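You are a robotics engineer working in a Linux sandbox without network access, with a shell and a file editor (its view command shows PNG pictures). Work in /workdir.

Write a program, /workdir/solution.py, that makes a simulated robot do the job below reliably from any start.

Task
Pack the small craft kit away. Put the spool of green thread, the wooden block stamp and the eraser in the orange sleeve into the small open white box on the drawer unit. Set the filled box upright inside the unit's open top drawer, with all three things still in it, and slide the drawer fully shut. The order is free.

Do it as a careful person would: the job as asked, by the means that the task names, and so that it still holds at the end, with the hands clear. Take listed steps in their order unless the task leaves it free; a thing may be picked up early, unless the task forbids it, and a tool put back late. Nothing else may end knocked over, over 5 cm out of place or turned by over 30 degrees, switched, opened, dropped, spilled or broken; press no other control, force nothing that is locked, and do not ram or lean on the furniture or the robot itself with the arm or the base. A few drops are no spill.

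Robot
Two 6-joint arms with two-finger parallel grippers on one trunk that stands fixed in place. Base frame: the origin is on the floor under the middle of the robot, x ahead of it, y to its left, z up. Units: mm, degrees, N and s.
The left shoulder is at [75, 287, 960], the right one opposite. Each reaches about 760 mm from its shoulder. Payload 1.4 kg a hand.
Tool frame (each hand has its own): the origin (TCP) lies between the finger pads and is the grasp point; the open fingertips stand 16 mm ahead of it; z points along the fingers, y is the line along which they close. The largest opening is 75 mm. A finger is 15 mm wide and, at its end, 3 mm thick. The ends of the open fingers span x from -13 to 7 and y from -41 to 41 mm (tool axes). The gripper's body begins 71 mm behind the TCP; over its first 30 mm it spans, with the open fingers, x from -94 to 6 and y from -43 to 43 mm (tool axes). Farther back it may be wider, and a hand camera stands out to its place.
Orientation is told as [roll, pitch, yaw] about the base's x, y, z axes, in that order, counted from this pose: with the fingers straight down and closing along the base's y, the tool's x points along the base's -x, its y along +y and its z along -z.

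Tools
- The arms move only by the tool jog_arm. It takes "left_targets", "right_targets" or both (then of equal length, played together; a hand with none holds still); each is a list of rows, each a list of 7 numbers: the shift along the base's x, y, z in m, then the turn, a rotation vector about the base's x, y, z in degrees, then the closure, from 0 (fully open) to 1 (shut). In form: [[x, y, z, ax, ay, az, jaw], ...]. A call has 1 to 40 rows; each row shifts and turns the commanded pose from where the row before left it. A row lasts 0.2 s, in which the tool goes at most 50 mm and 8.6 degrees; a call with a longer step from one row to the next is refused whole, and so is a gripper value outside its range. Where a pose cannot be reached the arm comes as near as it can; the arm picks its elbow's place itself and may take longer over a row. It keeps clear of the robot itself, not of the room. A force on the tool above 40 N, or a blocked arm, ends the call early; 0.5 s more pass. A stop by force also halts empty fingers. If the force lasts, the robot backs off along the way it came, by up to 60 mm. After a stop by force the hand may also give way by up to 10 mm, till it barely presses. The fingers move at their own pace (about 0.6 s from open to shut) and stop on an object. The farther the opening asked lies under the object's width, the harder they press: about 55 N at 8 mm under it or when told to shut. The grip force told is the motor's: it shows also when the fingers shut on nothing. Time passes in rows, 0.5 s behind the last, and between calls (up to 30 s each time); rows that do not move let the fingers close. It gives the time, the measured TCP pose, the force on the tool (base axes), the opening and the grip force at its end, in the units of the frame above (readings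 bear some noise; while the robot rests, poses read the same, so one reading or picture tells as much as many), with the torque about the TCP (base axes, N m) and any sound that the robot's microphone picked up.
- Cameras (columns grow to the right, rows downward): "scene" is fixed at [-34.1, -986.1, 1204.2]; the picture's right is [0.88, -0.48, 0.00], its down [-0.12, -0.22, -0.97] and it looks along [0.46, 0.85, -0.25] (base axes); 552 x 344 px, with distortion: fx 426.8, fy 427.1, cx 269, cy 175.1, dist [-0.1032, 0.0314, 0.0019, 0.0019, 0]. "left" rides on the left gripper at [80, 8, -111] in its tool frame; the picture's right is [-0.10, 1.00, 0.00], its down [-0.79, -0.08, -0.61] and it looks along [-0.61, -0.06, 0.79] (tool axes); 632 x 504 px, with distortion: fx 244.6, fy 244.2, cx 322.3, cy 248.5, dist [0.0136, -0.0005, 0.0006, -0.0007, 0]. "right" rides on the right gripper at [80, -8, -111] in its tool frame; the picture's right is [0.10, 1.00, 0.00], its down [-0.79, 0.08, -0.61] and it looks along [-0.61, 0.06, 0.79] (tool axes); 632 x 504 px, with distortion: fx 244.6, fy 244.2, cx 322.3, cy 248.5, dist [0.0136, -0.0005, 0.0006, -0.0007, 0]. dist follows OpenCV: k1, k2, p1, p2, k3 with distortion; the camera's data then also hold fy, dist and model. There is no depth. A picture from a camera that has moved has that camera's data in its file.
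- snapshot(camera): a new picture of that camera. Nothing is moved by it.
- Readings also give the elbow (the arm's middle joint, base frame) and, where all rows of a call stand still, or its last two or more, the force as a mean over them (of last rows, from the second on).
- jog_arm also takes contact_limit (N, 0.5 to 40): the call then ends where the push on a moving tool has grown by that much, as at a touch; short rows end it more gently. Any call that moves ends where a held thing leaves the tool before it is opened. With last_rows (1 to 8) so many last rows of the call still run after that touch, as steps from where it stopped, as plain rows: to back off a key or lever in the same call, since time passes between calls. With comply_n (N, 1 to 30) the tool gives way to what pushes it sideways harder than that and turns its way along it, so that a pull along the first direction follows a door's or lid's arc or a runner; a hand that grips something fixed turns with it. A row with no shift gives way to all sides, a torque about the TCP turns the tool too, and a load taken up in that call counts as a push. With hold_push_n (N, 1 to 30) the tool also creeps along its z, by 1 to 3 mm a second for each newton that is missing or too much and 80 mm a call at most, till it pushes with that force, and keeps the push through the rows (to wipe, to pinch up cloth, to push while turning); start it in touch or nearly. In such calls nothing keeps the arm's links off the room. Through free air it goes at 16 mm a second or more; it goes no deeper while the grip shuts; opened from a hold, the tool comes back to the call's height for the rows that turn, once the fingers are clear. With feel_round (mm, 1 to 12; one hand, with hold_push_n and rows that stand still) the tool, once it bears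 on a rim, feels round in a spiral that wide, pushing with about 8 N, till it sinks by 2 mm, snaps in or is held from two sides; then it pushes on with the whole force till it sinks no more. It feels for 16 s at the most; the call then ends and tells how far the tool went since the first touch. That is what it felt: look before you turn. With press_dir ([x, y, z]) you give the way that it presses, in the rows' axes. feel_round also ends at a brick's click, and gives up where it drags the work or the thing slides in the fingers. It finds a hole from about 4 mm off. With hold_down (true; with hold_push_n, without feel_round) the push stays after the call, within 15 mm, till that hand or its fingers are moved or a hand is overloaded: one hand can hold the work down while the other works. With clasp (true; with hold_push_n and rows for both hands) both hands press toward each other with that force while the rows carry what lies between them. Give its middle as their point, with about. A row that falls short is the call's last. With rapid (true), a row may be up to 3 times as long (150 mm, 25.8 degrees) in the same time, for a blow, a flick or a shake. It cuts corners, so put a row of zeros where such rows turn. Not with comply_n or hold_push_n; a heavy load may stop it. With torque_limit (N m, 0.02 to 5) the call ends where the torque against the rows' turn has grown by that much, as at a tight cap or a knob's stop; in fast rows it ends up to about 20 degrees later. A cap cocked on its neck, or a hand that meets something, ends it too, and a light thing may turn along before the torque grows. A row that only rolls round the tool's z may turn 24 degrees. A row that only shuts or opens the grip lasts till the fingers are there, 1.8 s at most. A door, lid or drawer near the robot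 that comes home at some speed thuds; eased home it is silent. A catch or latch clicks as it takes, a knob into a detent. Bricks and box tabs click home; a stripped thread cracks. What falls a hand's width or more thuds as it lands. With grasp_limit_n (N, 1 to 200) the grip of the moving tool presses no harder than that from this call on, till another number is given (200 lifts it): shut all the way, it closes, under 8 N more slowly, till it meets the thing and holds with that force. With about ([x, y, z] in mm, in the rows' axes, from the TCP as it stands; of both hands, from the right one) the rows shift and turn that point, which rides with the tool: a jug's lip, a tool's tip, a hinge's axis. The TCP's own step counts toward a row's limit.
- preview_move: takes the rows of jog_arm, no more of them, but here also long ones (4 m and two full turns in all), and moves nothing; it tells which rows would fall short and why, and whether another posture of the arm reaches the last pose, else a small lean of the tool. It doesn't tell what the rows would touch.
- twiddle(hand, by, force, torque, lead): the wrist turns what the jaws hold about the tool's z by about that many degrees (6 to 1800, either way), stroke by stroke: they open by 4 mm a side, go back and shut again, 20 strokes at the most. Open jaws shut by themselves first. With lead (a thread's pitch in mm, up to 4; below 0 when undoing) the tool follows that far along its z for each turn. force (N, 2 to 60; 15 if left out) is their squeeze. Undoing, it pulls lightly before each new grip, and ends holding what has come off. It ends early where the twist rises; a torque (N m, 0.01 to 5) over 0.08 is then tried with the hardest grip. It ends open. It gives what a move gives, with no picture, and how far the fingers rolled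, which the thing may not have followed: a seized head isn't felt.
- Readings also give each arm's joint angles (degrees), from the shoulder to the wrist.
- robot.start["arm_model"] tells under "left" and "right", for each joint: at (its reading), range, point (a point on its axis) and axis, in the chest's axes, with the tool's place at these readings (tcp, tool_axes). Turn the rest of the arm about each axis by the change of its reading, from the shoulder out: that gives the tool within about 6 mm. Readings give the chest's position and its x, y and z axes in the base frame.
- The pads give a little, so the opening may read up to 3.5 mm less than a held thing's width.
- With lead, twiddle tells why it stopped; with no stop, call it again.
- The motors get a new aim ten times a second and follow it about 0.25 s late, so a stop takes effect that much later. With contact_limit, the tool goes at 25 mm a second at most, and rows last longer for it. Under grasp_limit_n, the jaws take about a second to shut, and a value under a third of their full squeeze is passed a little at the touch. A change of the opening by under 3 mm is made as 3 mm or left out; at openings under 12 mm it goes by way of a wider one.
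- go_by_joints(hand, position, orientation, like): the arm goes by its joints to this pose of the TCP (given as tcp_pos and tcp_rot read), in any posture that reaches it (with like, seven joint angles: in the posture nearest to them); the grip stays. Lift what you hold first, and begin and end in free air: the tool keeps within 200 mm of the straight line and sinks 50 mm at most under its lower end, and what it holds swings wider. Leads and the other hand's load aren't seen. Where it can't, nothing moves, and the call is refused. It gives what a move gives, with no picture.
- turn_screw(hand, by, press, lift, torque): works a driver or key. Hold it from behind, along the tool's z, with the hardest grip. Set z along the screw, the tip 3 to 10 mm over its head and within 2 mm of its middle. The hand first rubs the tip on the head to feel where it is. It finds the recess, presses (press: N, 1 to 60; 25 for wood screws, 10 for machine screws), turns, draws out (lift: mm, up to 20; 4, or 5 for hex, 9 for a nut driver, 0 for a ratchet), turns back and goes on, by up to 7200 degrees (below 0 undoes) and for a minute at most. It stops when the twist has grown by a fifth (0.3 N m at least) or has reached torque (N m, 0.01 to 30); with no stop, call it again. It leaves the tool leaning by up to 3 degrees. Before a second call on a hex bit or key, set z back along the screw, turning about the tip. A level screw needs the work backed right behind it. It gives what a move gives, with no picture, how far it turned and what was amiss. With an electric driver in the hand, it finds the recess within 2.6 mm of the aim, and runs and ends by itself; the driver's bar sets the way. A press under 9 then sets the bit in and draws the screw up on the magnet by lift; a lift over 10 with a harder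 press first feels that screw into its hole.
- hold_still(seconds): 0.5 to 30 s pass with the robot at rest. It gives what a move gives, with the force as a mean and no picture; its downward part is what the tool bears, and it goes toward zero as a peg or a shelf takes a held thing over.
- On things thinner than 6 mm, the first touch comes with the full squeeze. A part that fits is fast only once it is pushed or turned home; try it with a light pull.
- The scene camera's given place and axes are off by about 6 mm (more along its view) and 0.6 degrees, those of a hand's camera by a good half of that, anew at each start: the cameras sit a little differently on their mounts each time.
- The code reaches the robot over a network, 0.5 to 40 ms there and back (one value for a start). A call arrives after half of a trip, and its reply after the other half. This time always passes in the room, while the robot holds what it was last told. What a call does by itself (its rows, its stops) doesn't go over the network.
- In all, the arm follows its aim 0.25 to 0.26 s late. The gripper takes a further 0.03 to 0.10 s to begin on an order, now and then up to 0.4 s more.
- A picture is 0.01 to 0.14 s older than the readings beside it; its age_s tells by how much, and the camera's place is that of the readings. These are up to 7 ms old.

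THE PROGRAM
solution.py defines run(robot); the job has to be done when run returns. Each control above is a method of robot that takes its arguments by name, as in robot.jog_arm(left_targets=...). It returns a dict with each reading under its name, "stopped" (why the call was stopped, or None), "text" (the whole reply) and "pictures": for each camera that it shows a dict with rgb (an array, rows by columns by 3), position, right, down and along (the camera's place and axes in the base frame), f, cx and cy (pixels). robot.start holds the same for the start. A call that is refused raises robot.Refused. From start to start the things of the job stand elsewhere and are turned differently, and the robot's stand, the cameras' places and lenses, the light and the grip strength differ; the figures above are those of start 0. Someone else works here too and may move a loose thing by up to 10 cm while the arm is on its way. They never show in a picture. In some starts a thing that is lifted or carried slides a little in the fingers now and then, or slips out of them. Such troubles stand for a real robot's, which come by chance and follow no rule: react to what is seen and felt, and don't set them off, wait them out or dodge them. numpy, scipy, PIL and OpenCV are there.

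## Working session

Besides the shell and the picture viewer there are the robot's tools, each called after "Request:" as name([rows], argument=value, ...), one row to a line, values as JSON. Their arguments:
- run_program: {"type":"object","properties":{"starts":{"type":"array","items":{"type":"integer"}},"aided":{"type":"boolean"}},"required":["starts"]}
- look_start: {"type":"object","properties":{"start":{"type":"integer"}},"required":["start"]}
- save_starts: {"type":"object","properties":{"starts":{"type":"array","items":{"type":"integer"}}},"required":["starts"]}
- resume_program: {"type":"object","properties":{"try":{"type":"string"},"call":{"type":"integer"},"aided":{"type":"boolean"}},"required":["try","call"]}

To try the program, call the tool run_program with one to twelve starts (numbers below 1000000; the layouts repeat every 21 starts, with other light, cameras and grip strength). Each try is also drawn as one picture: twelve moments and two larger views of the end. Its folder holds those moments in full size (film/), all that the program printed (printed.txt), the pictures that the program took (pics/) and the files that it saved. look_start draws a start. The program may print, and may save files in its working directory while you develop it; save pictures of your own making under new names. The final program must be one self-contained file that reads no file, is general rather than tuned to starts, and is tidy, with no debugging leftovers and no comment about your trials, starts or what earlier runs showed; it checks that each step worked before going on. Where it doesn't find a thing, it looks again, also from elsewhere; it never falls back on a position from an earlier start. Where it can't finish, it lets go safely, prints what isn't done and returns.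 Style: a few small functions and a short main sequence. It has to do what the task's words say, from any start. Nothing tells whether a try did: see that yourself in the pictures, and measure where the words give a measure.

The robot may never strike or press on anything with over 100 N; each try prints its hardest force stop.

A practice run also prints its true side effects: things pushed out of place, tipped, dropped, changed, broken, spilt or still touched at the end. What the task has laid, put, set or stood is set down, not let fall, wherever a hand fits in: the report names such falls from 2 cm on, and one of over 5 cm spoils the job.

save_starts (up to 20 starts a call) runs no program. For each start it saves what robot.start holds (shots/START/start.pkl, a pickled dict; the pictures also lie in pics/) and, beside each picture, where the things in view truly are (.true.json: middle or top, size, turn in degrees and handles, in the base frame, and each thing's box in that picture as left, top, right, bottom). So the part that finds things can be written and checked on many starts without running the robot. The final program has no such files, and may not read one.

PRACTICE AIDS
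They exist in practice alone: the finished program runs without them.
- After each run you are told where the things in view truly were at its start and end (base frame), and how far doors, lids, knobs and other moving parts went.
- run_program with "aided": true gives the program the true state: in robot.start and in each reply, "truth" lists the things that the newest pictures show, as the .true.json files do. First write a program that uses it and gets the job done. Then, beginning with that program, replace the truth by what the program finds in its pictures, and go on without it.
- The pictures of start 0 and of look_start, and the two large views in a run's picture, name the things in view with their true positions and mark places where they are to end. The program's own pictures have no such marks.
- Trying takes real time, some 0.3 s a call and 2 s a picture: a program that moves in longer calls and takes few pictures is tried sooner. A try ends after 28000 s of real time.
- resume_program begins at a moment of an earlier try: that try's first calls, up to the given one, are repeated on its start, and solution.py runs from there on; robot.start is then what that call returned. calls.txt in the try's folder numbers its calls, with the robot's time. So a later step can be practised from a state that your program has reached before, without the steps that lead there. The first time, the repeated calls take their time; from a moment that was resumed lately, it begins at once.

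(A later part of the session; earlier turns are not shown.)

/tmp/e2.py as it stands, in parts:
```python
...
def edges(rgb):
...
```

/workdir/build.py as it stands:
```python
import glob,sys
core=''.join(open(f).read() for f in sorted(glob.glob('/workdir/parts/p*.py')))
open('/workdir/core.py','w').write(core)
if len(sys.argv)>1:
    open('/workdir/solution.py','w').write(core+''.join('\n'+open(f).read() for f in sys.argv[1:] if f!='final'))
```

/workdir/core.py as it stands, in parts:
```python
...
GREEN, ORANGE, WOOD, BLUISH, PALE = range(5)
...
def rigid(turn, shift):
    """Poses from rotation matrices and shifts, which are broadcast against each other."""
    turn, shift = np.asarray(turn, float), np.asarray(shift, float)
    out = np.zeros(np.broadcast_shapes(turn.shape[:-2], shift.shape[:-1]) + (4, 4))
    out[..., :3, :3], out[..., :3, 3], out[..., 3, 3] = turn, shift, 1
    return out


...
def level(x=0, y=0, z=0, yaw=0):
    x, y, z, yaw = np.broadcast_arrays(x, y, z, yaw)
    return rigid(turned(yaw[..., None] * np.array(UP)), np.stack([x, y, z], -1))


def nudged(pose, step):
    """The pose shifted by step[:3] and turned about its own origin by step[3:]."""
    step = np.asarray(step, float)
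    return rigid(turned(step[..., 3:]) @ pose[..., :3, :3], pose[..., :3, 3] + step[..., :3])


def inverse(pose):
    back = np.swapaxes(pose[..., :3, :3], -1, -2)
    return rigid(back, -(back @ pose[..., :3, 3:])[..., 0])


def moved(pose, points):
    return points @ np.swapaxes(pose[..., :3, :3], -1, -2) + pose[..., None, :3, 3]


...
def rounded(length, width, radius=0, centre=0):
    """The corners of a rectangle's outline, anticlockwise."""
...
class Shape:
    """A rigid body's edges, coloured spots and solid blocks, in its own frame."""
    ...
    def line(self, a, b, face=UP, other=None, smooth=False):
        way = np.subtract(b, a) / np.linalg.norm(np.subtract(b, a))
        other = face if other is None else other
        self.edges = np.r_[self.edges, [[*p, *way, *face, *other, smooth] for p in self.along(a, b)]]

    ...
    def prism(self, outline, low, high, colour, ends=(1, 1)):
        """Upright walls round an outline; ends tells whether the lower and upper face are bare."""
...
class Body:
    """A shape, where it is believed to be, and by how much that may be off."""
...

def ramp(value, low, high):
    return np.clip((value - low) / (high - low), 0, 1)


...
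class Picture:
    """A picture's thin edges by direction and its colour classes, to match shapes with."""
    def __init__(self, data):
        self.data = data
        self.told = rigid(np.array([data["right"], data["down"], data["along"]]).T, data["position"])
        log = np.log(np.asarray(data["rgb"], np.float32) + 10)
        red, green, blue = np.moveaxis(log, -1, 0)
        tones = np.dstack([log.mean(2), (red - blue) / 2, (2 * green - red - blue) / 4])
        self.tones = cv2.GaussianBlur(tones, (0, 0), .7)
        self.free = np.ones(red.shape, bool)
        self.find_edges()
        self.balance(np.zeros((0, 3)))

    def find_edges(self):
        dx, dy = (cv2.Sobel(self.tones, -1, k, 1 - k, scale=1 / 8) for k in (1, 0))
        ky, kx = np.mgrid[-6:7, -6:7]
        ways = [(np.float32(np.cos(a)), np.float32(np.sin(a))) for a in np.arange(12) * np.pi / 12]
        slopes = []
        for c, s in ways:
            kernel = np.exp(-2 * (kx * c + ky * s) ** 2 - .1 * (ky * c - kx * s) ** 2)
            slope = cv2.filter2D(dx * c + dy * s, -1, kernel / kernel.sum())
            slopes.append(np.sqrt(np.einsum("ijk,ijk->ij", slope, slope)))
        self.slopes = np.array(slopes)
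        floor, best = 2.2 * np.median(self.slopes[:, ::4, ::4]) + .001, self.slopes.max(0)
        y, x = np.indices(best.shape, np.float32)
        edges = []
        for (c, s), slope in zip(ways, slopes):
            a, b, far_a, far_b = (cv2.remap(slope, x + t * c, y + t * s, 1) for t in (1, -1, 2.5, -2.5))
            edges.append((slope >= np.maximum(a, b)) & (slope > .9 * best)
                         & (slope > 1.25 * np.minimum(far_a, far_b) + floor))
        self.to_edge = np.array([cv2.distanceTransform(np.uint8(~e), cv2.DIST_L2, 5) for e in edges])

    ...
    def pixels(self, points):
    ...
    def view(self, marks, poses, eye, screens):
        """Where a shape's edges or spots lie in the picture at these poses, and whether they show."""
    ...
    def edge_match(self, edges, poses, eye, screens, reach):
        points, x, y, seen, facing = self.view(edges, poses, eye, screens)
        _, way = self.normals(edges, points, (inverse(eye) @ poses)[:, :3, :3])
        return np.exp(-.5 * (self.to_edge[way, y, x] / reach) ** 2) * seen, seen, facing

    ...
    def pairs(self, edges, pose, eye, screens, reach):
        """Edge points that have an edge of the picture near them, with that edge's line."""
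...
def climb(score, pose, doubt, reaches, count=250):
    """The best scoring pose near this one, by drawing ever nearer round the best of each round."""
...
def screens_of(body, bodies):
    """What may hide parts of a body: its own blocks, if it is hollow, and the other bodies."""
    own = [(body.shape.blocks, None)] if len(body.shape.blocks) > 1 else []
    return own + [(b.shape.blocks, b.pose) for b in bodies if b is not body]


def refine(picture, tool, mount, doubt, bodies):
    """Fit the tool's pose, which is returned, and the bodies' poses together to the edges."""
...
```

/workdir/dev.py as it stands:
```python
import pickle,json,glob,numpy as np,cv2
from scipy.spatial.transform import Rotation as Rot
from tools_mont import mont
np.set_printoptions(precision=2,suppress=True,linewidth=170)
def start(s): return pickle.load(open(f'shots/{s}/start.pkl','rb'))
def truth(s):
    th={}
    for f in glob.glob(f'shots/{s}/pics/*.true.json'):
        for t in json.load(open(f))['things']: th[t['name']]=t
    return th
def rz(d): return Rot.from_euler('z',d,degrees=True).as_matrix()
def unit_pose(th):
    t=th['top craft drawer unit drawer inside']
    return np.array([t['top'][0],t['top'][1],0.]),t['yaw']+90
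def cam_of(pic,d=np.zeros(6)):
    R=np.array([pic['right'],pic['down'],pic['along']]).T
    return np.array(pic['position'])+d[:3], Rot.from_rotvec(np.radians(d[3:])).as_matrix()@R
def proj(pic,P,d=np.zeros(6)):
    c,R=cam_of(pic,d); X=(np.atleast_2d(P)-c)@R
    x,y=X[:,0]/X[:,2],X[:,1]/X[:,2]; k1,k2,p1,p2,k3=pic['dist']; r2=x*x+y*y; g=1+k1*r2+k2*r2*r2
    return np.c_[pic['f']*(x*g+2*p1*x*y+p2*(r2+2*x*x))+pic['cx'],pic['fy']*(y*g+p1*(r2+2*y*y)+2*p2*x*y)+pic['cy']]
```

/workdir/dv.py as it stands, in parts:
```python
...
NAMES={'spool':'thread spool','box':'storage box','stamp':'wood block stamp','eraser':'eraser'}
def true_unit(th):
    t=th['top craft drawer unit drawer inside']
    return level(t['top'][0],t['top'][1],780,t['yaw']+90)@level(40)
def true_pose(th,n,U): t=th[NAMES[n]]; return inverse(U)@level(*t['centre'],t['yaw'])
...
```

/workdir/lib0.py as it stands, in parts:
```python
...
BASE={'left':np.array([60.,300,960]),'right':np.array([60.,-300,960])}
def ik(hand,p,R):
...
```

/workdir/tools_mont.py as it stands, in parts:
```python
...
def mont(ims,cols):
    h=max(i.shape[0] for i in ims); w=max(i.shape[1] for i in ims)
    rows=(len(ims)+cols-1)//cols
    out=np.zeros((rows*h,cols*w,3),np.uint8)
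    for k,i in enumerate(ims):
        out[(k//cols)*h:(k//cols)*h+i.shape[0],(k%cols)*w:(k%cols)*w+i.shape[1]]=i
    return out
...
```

View /workdir/viz/a.png

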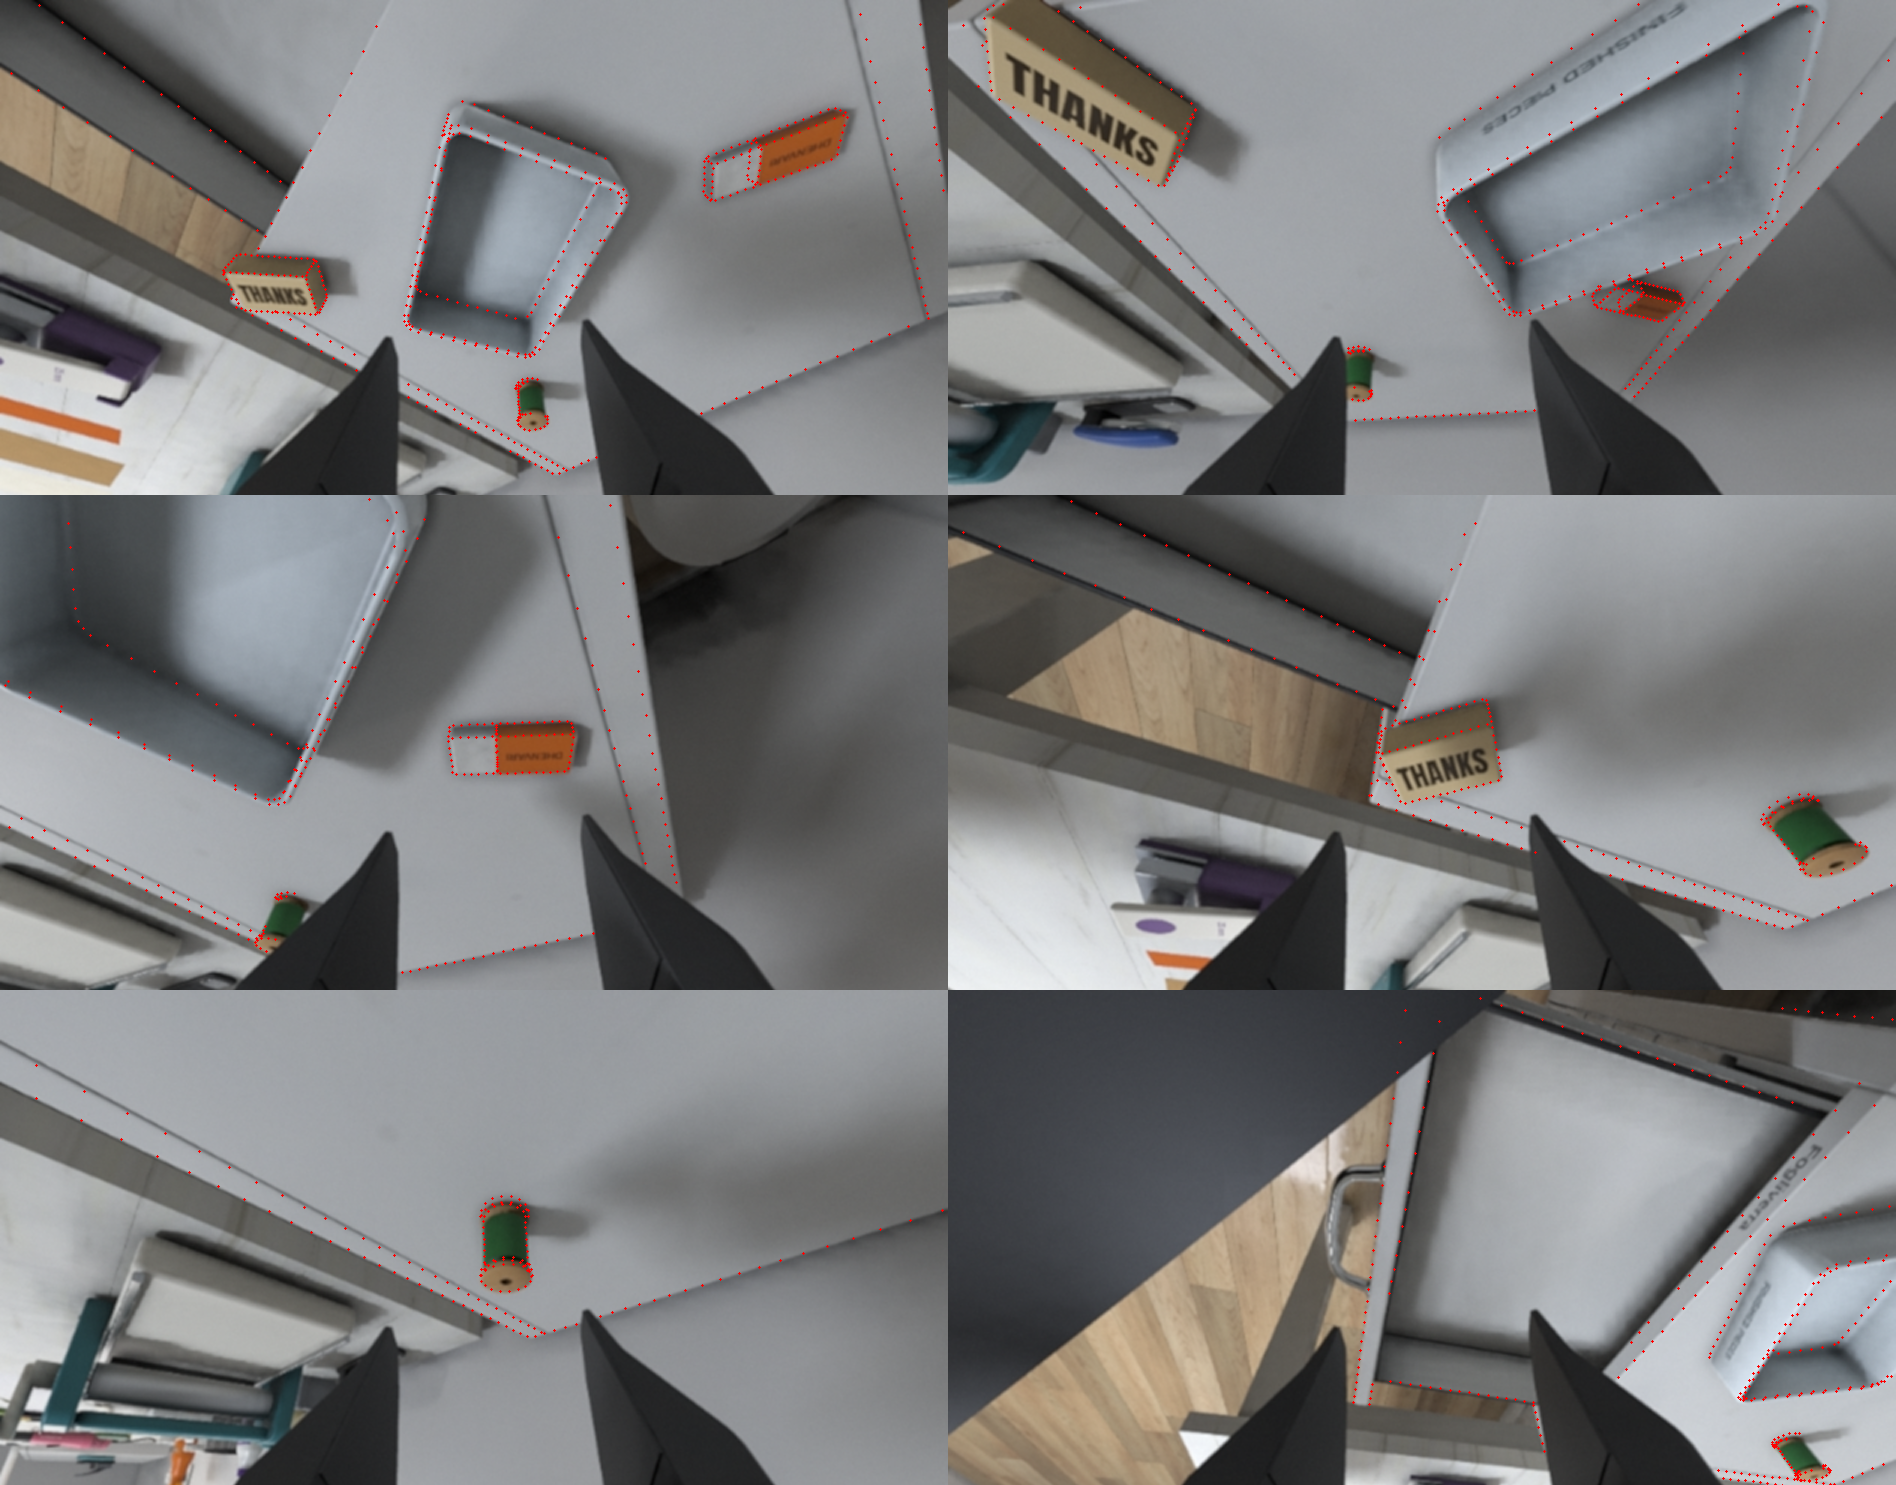

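```bash
cd /workdir; python - <<'E'
from dv import *
L=pickle.load(open('runs/007_start14/log.pkl','rb'))
def cr(i,x0,y0,x1,y1,k): return cv2.resize(np.ascontiguousarray(L[i]['pic']['rgb'][y0:y1,x0:x1,::-1]),None,fx=k,fy=k,interpolation=cv2.INTER_CUBIC)
ims=[cr(2,315,0,595,215,2.25),cr(4,150,0,310,120,4),cr(10,300,135,385,205,7),cr(8,150,60,310,180,4),cr(5,200,20,410,180,3),cr(3,180,0,460,215,2.25)]
cv2.imwrite('viz/a.png',mont(ims,3))
E
```

```text
(no output)
```

View /workdir/viz/a.png

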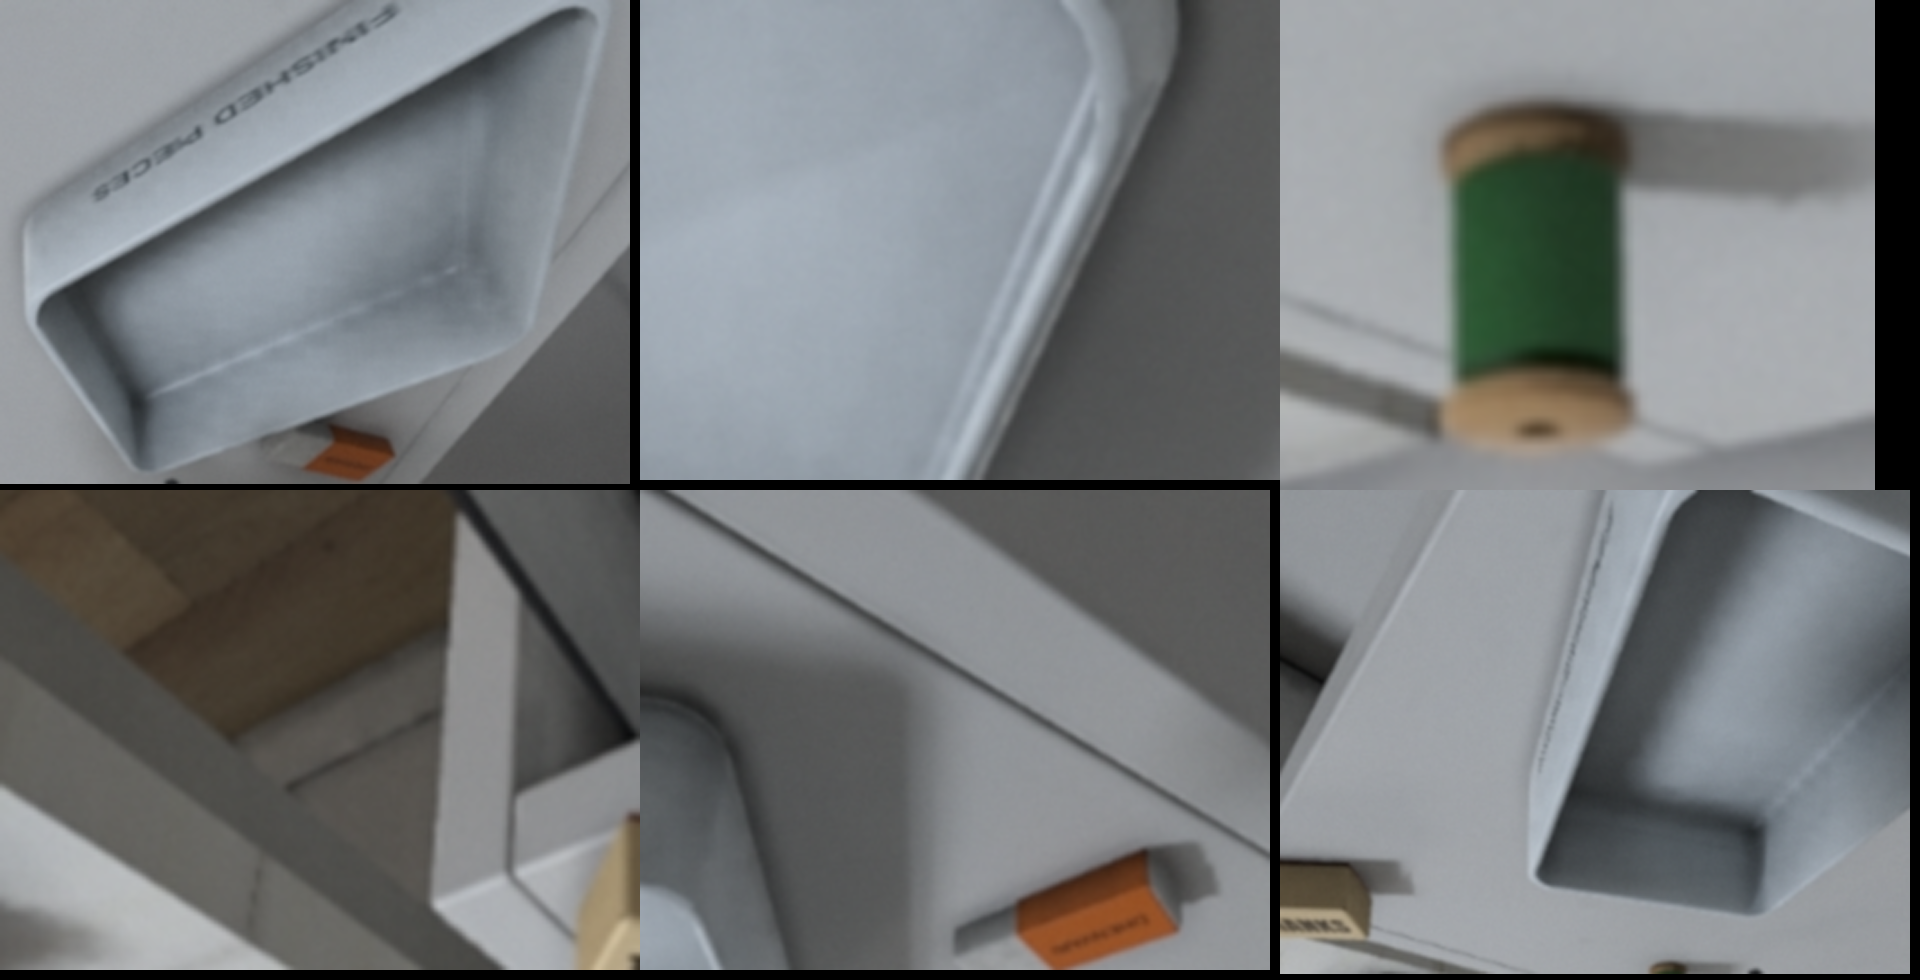

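```bash
cd /workdir; python - <<'E'
import re
p='parts/p2_vision.py'; s=open(p).read()
s=s.replace('''        log = np.log(np.asarray(data["rgb"], np.float32) + 10)
        red, green, blue = np.moveaxis(log, -1, 0)
        tones = np.dstack([log.mean(2), (red - blue) / 2, (2 * green - red - blue) / 4])
        self.tones = cv2.GaussianBlur(tones, (0, 0), .7)
        self.free = np.ones(red.shape, bool)
        self.find_edges()
''','''        rgb = cv2.GaussianBlur(np.asarray(data["rgb"], np.float32), (0, 0), .7)
        self.tones = np.log(rgb + 10) @ TONES
        self.free = np.ones(rgb.shape[:2], bool)
        self.find_edges(1.7 * np.log(rgb + 100) @ TONES)
''').replace('''    def find_edges(self):
        dx, dy = (cv2.Sobel(self.tones,''','''    def find_edges(self, tones):
        dx, dy = (cv2.Sobel(tones,''').replace('''def ramp(''','''TONES = np.float32([[1 / 3, 1 / 3, 1 / 3], [.5, 0, -.5], [-.25, .5, -.25]]).T     # light, warm, green


def ramp(''')
open(p,'w').write(s)
E
cat > /tmp/t2.py <<'E'
from dv import *
import core
from scipy.sparse import lil_matrix
D0=dict(W=200,S=182,D=420,F=0,und=-18,wy=161,wz=-50,fy=160,fz=-131,dw=179,dz=-22,d0=0,d1=17,fx=19,bt=22.5,bl=130,bw=100,bb=0,bi=3,br=10,sl=-9,st=13.5,sL=54,sW=32,es=7,eL=62,eW=22,et=6,pr=12,pf=17.5,pR=14,pt=21.5)
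cnt=[];mode=[0,0]
def along(self,a,b):
    if mode[0]==0: c=max(1, round(np.linalg.norm(np.subtract(b, a)) / self.step)); cnt.append(c)
    else: c=cnt[mode[1]]; mode[1]+=1
    return np.linspace(a, b, 2 * c + 1)[1::2]
Shape.along=along
def shapes(d):
    mode[1]=0; g=type('G',(),d)
    u=Shape(12,[(0,-200,-780),(420,200,0)])
    for s in(1,-1):
        u.line((0,g.W*s,0),(420,g.W*s,0)); u.line((0,g.S*s,0),(420,g.S*s,0)); u.line((g.F,g.W*s,0),(g.F,g.W*s,-120),(-1,0,0),(0,s,0))
    for x in (g.F,g.D): u.line((x,-200,0),(x,200,0))
    u.line((g.F,-182,g.und),(g.F,182,g.und),(-1,0,0))
    dr=Shape(12,*BL['drawer'])
    for s in(1,-1):
        dr.line((19,g.wy*s,g.wz),(330,g.wy*s,g.wz)); dr.line((19,g.fy*s,g.fz),(330,g.fy*s,g.fz),(0,-s,0)); dr.line((g.d0,g.dw*s,-22),(g.d0,g.dw*s,-130),(-1,0,0),(0,s,0))
    for x in(g.d0,g.d1): dr.line((x,-179,g.dz),(x,179,g.dz))
    dr.line((g.fx,-160,g.fz),(g.fx,160,g.fz),(1,0,0))
    b=Shape(8,*BL['box']); b.prism(rounded(g.bl,g.bw,g.br),-22.5,g.bt,BLUISH)
    lo=b.edges[:,2]<-22; b.edges[lo,:3]-=g.bb*b.edges[lo,6:9]
    n=len(b.edges); b.prism(rounded(g.bl-2*g.bi,g.bw-2*g.bi,g.br-g.bi)[::-1],-19.5,g.bt,BLUISH,(0,1)); b.edges=np.r_[b.edges[:n],b.edges[n:][b.edges[n:,2]>-19]]
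    e=Shape(4,*BL['eraser'])
    for x0,x1 in((-g.eL/2,g.es),(g.es,g.eL/2)): e.prism(rounded(x1-x0,g.eW,0,(x0+x1)/2),-6,g.et,0)
    st=Shape(4,*BL['stamp']); st.prism(rounded(g.sL,g.sW),g.sl,g.st,0)
    sp=Shape(4,*BL['spool']); sp.prism(rounded(2*g.pr,2*g.pr,g.pr-.01),-g.pf,g.pf,0,(0,0))
    sp.prism(rounded(2*g.pR,2*g.pR,g.pR-.01),-21.5,-g.pf,0,(1,0)); sp.prism(rounded(2*g.pR,2*g.pR,g.pR-.01),g.pf,g.pt,0,(0,1))
    mode[0]=1
    return dict(unit=u,drawer=dr,spool=sp,box=b,stamp=st,eraser=e)
BL={n:getattr(core,'make_'+n)().blocks for n in('drawer','box','eraser','stamp','spool')}; cnt.clear()
S=shapes(D0); V=[]
for f,s in(('007_start14',14),('005_start0',0),('004_start0',0)):
  th=truth(s); U=true_unit(th)
  for l in pickle.load(open(f'runs/{f}/log.pkl','rb'))[::1 if s else 2]:
    if l['cam']=='scene': continue
    pic=Picture(l['pic']); th.update({t['name']:t for t in l['truth'] or []})
    B=[Body('unit',S['unit'],np.eye(4)),Body('drawer',S['drawer'],level(-240))]+[Body(n,S[n],true_pose(th,n,U)) for n in NAMES]
    tool=inverse(U)@rigid(l['R'],l['p']); mount=inverse(rigid(l['R'],l['p']))@pic.told
    pic.free=~cv2.dilate(np.uint8(pic.tones[...,0]<4.2),np.ones((5,5))).astype(bool)|(np.arange(504)<205)[:,None]
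    E=[]
    for b in B:
        _,_,_,seen,_=pic.view(b.shape.edges,b.pose[None],tool@mount,screens_of(b,B)); e=b.shape.edges[seen[0]].copy()
        e[:,:3]=moved(b.pose,e[:,:3]); e[:,3:12]=(e[:,3:12].reshape(-1,3)@b.pose[:3,:3].T).reshape(-1,9); E.append(e)
    E=np.concatenate(E)
    def sc(T,reach):
        m,s,_=pic.edge_match(E,inverse(T@mount),np.eye(4),[],reach); return (m-.3*s).sum(1)
    t2=climb(sc,tool,[8,8,8,3,3,3],(10,8,6,5,4,3,3,2,2,2,1.5,1.5),400)
    t2=refine(pic,t2,mount,[5,5,5,2,2,2],B)
    prs=[]
    for b in B:
        pr=pic.pairs(b.shape.edges,b.pose,t2@mount,screens_of(b,B),3)
        idx=[np.argmin(np.abs(b.shape.edges[:,:3]-p[:3]).sum(1)) for p in pr]
        prs.append((b.name,b.pose,np.array(idx,int),pr))
    pic.slopes=pic.to_edge=pic.colours=pic.tones=None
    V.append((pic,t2@mount,prs,int(s>0),f,l['hand'],tool,mount,l['q']))
K=list(D0); nv=len(V)
def res(x):
    S=shapes({k:D0[k]+x[i] for i,k in enumerate(K)}); o=x[len(K):len(K)+24].reshape(2,4,3); c=x[len(K)+24:].reshape(-1,6)
    out=[x[:len(K)]/3,o.ravel()/.3]
    for (pic,eye,prs,g,*_),d in zip(V,c):
        e=inverse(nudged(eye,d)); out.append(d/10)
        for j,(n,T,idx,pr) in enumerate(prs):
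            if j>1: T=nudged(T,[*o[g,j-2,:2],0,0,0,o[g,j-2,2]])
            X,Y=pic.pixels(moved(e@T,S[n].edges[idx,:3])); out.append(np.arctan(X*pr[:,3]+Y*pr[:,4]-pr[:,5]))
    return np.concatenate(out)
x=np.zeros(len(K)+24+6*nv); r=res(x); sp=lil_matrix((len(r),len(x)),dtype=bool); sp[:,:len(K)+24]=1; a=len(K)+24
for i,v in enumerate(V):
    n=6+sum(len(p[2]) for p in v[2]); sp[a:a+n,len(K)+24+6*i:len(K)+30+6*i]=1; a+=n
so=least_squares(res,x,jac_sparsity=sp,max_nfev=12,x_scale='jac'); print(r.std(),so.fun.std())
print({k:round(float(D0[k]+so.x[i]),1) for i,k in enumerate(K)})
out=[]
for v,d in zip(V,so.x[len(K)+24:].reshape(-1,6)): out.append((v[4],v[5],v[6],nudged(v[1],d)@inverse(v[7]),v[8]))
pickle.dump(out,open('/tmp/corr.pkl','wb'))
E
time python /tmp/t2.py
```

```text
0.6617967385665414 0.5280940344667909
{'W': 199.3, 'S': 179.6, 'D': 416.7, 'F': -1.2, 'und': -20.2, 'wy': 160.5, 'wz': -50.6, 'fy': 160.4, 'fz': -129.0, 'dw': 176.5, 'dz': -22.3, 'd0': -0.2, 'd1': 14.7, 'fx': 18.7, 'bt': 22.7, 'bl': 127.2, 'bw': 98.3, 'bb': -0.5, 'bi': 1.1, 'br': 10.4, 'sl': -10.8, 'st': 13.4, 'sL': 53.1, 'sW': 30.9, 'es': 7.6, 'eL': 60.3, 'eW': 22.1, 'et': 5.1, 'pr': 12.5, 'pf': 19.8, 'pR': 13.6, 'pt': 20.5}
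real	1m0.324s
user	1m8.347s
sys	0m1.071s
```

```bash
cd /workdir; python - <<'E'
from dv import *
C=pickle.load(open('/tmp/corr.pkl','rb'))
for key in sorted({(c[0],c[1]) for c in C}):
    X=[c for c in C if (c[0],c[1])==key]
    U=true_unit(truth(14 if '14' in key[0] else 0))
    print(key,len(X))
    RD=[U@c[2] for c in X]; TR=[U@c[3] for c in X]
    for piv in (0,120,240,400,'base'):
        es=[];ea=[]
        def frame(T):
            q,_=lib0.ik(key[1],T[:3,3],T[:3,:3])
            w=lib0.BASE[key[1]] if piv=='base' else T[:3,3]-piv*T[:3,2]
            return level(*w,q[0])
        for i in range(len(X)):
            for j in range(len(X)):
                if i==j: continue
                Fi,Fj=frame(RD[i]),frame(RD[j]); K=inverse(Fi)@TR[i]@inverse(RD[i])@Fi
                P=Fj@K@inverse(Fj)@RD[j]
                es.append(P[:3,3]-TR[j][:3,3]); ea.append(Rotation.from_matrix(P[:3,:3]@TR[j][:3,:3].T).as_rotvec(degrees=True))
        print('  ',piv,np.sqrt(np.mean(np.square(es),0)),np.abs(es).max(0),np.sqrt(np.mean(np.square(ea),0)))
    for r,t,c in zip(RD,TR,X): print('     ',np.round(c[4]),(t-r)[:3,3],Rotation.from_matrix(t[:3,:3]@r[:3,:3].T).as_rotvec(degrees=True))
E
```

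```text
('004_start0', 'left') 8
   0 [5.21 7.12 8.62] [12.15 15.61 22.44] [1.11 1.09 0.65]
   120 [4.88 7.72 8.56] [ 9.95 16.81 22.3 ] [1.11 1.09 0.65]
   240 [5.31 8.37 9.54] [11.55 18.   23.35] [1.11 1.09 0.65]
   400 [ 6.78  9.27 11.99] [16.03 19.6  29.72] [1.11 1.09 0.65]
   base [ 4.34 10.31 10.06] [11.16 20.55 25.13] [1.11 1.09 0.65]
      [32. 50.  0. 39. 81. 92. 12.] [ 5.18  4.82 -7.37] [1.51 2.64 1.37]
      [25. 48.  0. 57. 31. 90. -0.] [15.46 -1.3   6.67] [-0.57  0.61  0.95]
      [25. 71.  0. 36. 14. 90.  0.] [  7.14   2.81 -15.77] [0.75 3.42 0.52]
      [41. 59.  0. 38. 83. 90.  1.] [ 7.08  8.18 -6.35] [2.09 1.97 1.81]
      [41. 59.  0. 39. 82. 90.  1.] [ 7.01  8.52 -5.83] [1.99 2.02 1.82]
      [41. 59.  0. 39. 82. 91.  2.] [ 5.44  6.62 -6.43] [2.12 2.   1.44]
      [44. 38.  0. 61. 81. 90. 44.] [11.71  9.15 -7.13] [2.35 2.23 1.71]
      [44. 38.  0. 61. 81. 90. 44.] [11.26  9.3  -7.07] [2.38 2.17 1.72]
('004_start0', 'right') 7
   0 [2.14 1.73 2.74] [3.88 3.85 5.2 ] [0.44 0.17 0.39]
   120 [2.09 2.15 1.74] [3.91 4.93 3.44] [0.44 0.17 0.39]
   240 [2.08 2.79 1.19] [4.06 6.49 2.28] [0.44 0.17 0.39]
   400 [2.1  3.8  1.95] [4.27 9.21 4.88] [0.44 0.17 0.39]
   base [2.99 2.43 0.98] [6.34 5.71 2.36] [0.44 0.17 0.39]
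      [32. 63.  0. 15. 82. 92.  6.] [-0.58 -4.5  -4.41] [-0.4   1.2   1.03]
      [27. 63.  0. 46. 21. 92.  1.] [ 2.6  -6.   -7.57] [-0.96  1.06  0.91]
      [35. 43.  0. 67. 41. 95.  9.] [ 2.3  -7.   -6.07] [-0.74  1.23  0.96]
      [36. 44.  0. 67. 69. 90. 86.] [-0.28 -3.15 -3.14] [-0.27  1.02  0.72]
      [ 47.  45.   0.  66.  70.  90. -83.] [ 4.21 -5.28 -4.55] [-0.95  1.1   0.39]
      [44. 38.  0. 61. 82. 90. 44.] [ 2.78 -5.68 -2.43] [-0.47  0.97  0.42]
      [44. 38.  0. 61. 82. 90. 44.] [ 2.75 -5.46 -2.38] [-0.45  1.08  0.45]
('005_start0', 'left') 6
   0 [3.84 5.33 2.2 ] [7.97 8.63 4.04] [0.51 0.22 0.41]
   120 [3.43 5.66 1.38] [7.9  8.58 2.63] [0.51 0.22 0.41]
   240 [3.54 6.   3.24] [7.83 8.78 5.87] [0.51 0.22 0.41]
   400 [4.4  6.47 6.33] [ 8.25  9.99 10.2 ] [0.51 0.22 0.41]
   base [2.89 6.65 2.96] [ 6.52 10.67  5.45] [0.51 0.22 0.41]
      [30. 25.  0. 86. 28. 94.  4.] [  7.02   2.45 -10.76] [1.03 2.97 1.04]
      [26. 46.  0. 67. 28. 91.  1.] [  5.92   2.84 -12.67] [0.78 3.14 1.03]
      [26. 44.  0. 68. 27. 91.  1.] [  6.41   2.61 -11.6 ] [0.71 3.07 0.99]
      [26. 46.  0. 67. 29. 91.  1.] [  5.94   3.2  -12.59] [0.78 3.19 1.05]
      [37. 39.  0. 72. 60. 90. 57.] [ 8.69  8.72 -8.63] [2.13 2.76 1.37]
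      [ 46.  40.   0.  71.  61.  91. -54.] [  2.16   8.89 -10.14] [2.23 2.2  1.74]
('007_start14', 'left') 15
   0 [3.08 3.46 1.45] [ 7.76 10.33  3.51] [1.42 1.33 1.04]
   120 [4.47 5.16 1.7 ] [11.24 15.57  5.32] [1.42 1.33 1.04]
   240 [6.2  7.46 3.06] [16.2  20.82 10.55] [1.42 1.33 1.04]
   400 [ 8.67 10.79  5.18] [23.   29.33 17.52] [1.42 1.33 1.04]
   base [4.27 7.71 2.69] [10.68 24.61  9.71] [1.42 1.33 1.04]
      [-2. 39.  0. 64. 67. 90. -2.] [ 0.74 -0.46 -0.69] [-1.75  0.93  3.74]
      [ -6.  29.   0.  86.  49.  78. -34.] [-2.15 -1.65  0.  ] [-1.96  1.78  3.28]
      [  4.  28.   0.  89.  45. 107.  41.] [ 2.62  1.18 -1.76] [-2.3  -0.16  3.21]
      [ -3.   3.   0. 128.   9.  88.  -2.] [-1.05 -2.56 -1.38] [-3.33  0.79  2.36]
      [-22.  37.   0.  81.  47.  89.  -2.] [ 2.78 -3.13 -1.32] [-2.92  0.18  3.22]
      [-32.  18.   0. 113.  21.  68. -36.] [ 1.6  -4.5  -2.25] [-4.1   0.48  2.45]
      [-12.  22.   0. 107.  26. 115.  42.] [ 3.09  0.72 -2.16] [-2.79 -1.43  2.71]
      [16. 52.  0. 53. 60. 89. -4.] [-0.33  2.02 -3.12] [-1.14  1.19  3.79]
      [ 25.  31.   0.  92.  31. 114.  39.] [ 2.16  3.47 -3.51] [-2.21  0.48  2.86]
      [-4. 51.  0. 58. 36. 90.  1.] [ 2.58 -0.86 -2.63] [-3.18  1.    2.39]
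      [ -4.  28.   0. 106.  -3.  90.   0.] [-0.83 -1.1  -3.05] [-3.82  0.64  1.41]
      [17. 17.  0. 98. 65. 90. 62.] [ 5.14  2.98 -0.61] [-0.68  1.11  3.97]
      [ 19.  16.   0. 100.  64.  90. -11.] [-2.12  0.37 -0.73] [-0.41  0.9   3.92]
      [ 40.  -7.   0. 126.  51.  92.  10.] [ 1.06 -0.39 -2.03] [-0.1   1.32  3.95]
      [ 27.  10.   0. 108.  55. 114.  70.] [ 2.99  1.33 -1.69] [-1.52 -0.09  3.29]
```

```bash
cd /workdir; python - <<'E'
from dv import *
d=start(0); pic=Picture(d['pictures']['left'])
M=rigid(Rotation.from_euler('xyz',[-37.75,0,95.6],degrees=True).as_matrix(),(80,8,-111))
def ray(x,y,ax,val):
    p=cv2.undistortPoints(np.array([[[x,y]]],float),np.array([[244.6,0,322.3],[0,244.2,248.5],[0,0,1]]),np.array(pic.data['dist']))[0,0]
    v=M[:3,:3]@[*p,1]; return M[:3,3]+v*(val-M[ax,3])/v[ax]
for x,y in [(254,223),(240,240),(200,280),(160,316),(144,335),(145,350),(198,405),(390,213),(415,240),(470,282),(492,300),(524,342),(526,354),(484,408),(263,373),(327,370),(328,345),(335,339),(398,335)]: print((x,y),ray(x,y,0,7))
for x,y in [(254,223),(260,230),(262,245),(262,300),(261,365)]: print((x,y),ray(x,y,1,-37.5))
for x,y in [(390,213),(387,218),(390,260),(398,335)]: print((x,y),ray(x,y,1,37.5))
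for s in(-1,1):
  for x,z in zip([7,-5,-19,-36,-56,-94,-94],[16,16,0,-14,-30,-41,-55]): print(x,z,np.round(pic.pixels(moved(inverse(M),np.array([[x,37.5*s,z]]))),1).ravel())
L=pickle.load(open('runs/004_start0/log.pkl','rb'))+pickle.load(open('runs/005_start0/log.pkl','rb'))
print([(i,l['cam'],l['gap']) for i,l in enumerate(L) if l['gap']<70])
ims=[np.ascontiguousarray(l['pic']['rgb'][150:,100:560,::-1]) for l in L if l['gap']<70 and l['cam']!='scene'][:6]
ims=[cv2.resize((255*(i/255)**.5).astype(np.uint8),None,fx=1.4,fy=1.4) for i in ims]
cv2.imwrite('viz/a.png',mont(ims,3))
E
```

```text
(254, 223) [  7.   -40.05  13.77]
(240, 240) [  7.   -44.    -3.06]
(200, 280) [  7.   -54.32 -32.43]
(160, 316) [  7.   -62.6  -51.21]
(144, 335) [  7.   -64.11 -59.36]
(145, 350) [  7.   -60.11 -65.38]
(198, 405) [  7.   -33.96 -83.26]
(390, 213) [ 7.   39.72 12.03]
(415, 240) [  7.    45.71 -15.21]
(470, 282) [  7.    57.75 -44.41]
(492, 300) [  7.    60.99 -53.51]
(524, 342) [  7.    61.56 -69.66]
(526, 354) [  7.    59.81 -73.33]
(484, 408) [  7.    41.49 -86.56]
(263, 373) [  7.   -17.11 -75.4 ]
(327, 370) [  7.     2.26 -75.46]
(328, 345) [  7.     2.7  -67.48]
(335, 339) [  7.     5.05 -65.49]
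(398, 335) [  7.    25.53 -65.27]
(254, 223) [ 10.88 -37.5    7.14]
(260, 230) [  2.21 -37.5   13.04]
(262, 245) [ -6.   -37.5    8.79]
(262, 300) [-26.51 -37.5  -17.11]
(261, 365) [-46.63 -37.5  -44.93]
(390, 213) [12.11 37.5   3.42]
(387, 218) [ 5.66 37.5   9.08]
(390, 260) [-13.71  37.5   -4.95]
(398, 335) [-42.84  37.5  -34.05]
7 16 [259.  220.7]
-5 16 [263.8 236.9]
-19 0 [264.4 270.3]
-36 -14 [266.8 306.2]
-56 -30 [269.7 348.4]
-94 -41 [279.8 394.7]
-94 -55 [276.6 419.3]
7 16 [384.7 210. ]
-5 16 [383.5 227.2]
-19 0 [387.6 261.3]
-36 -14 [390.7 298.3]
-56 -30 [394.3 341.6]
-94 -41 [393.7 389.8]
-94 -55 [399.1 414.9]
[(12, 'left', 38.0), (13, 'left', 0.0), (27, 'right', 38.0), (28, 'right', 0.0)]
```

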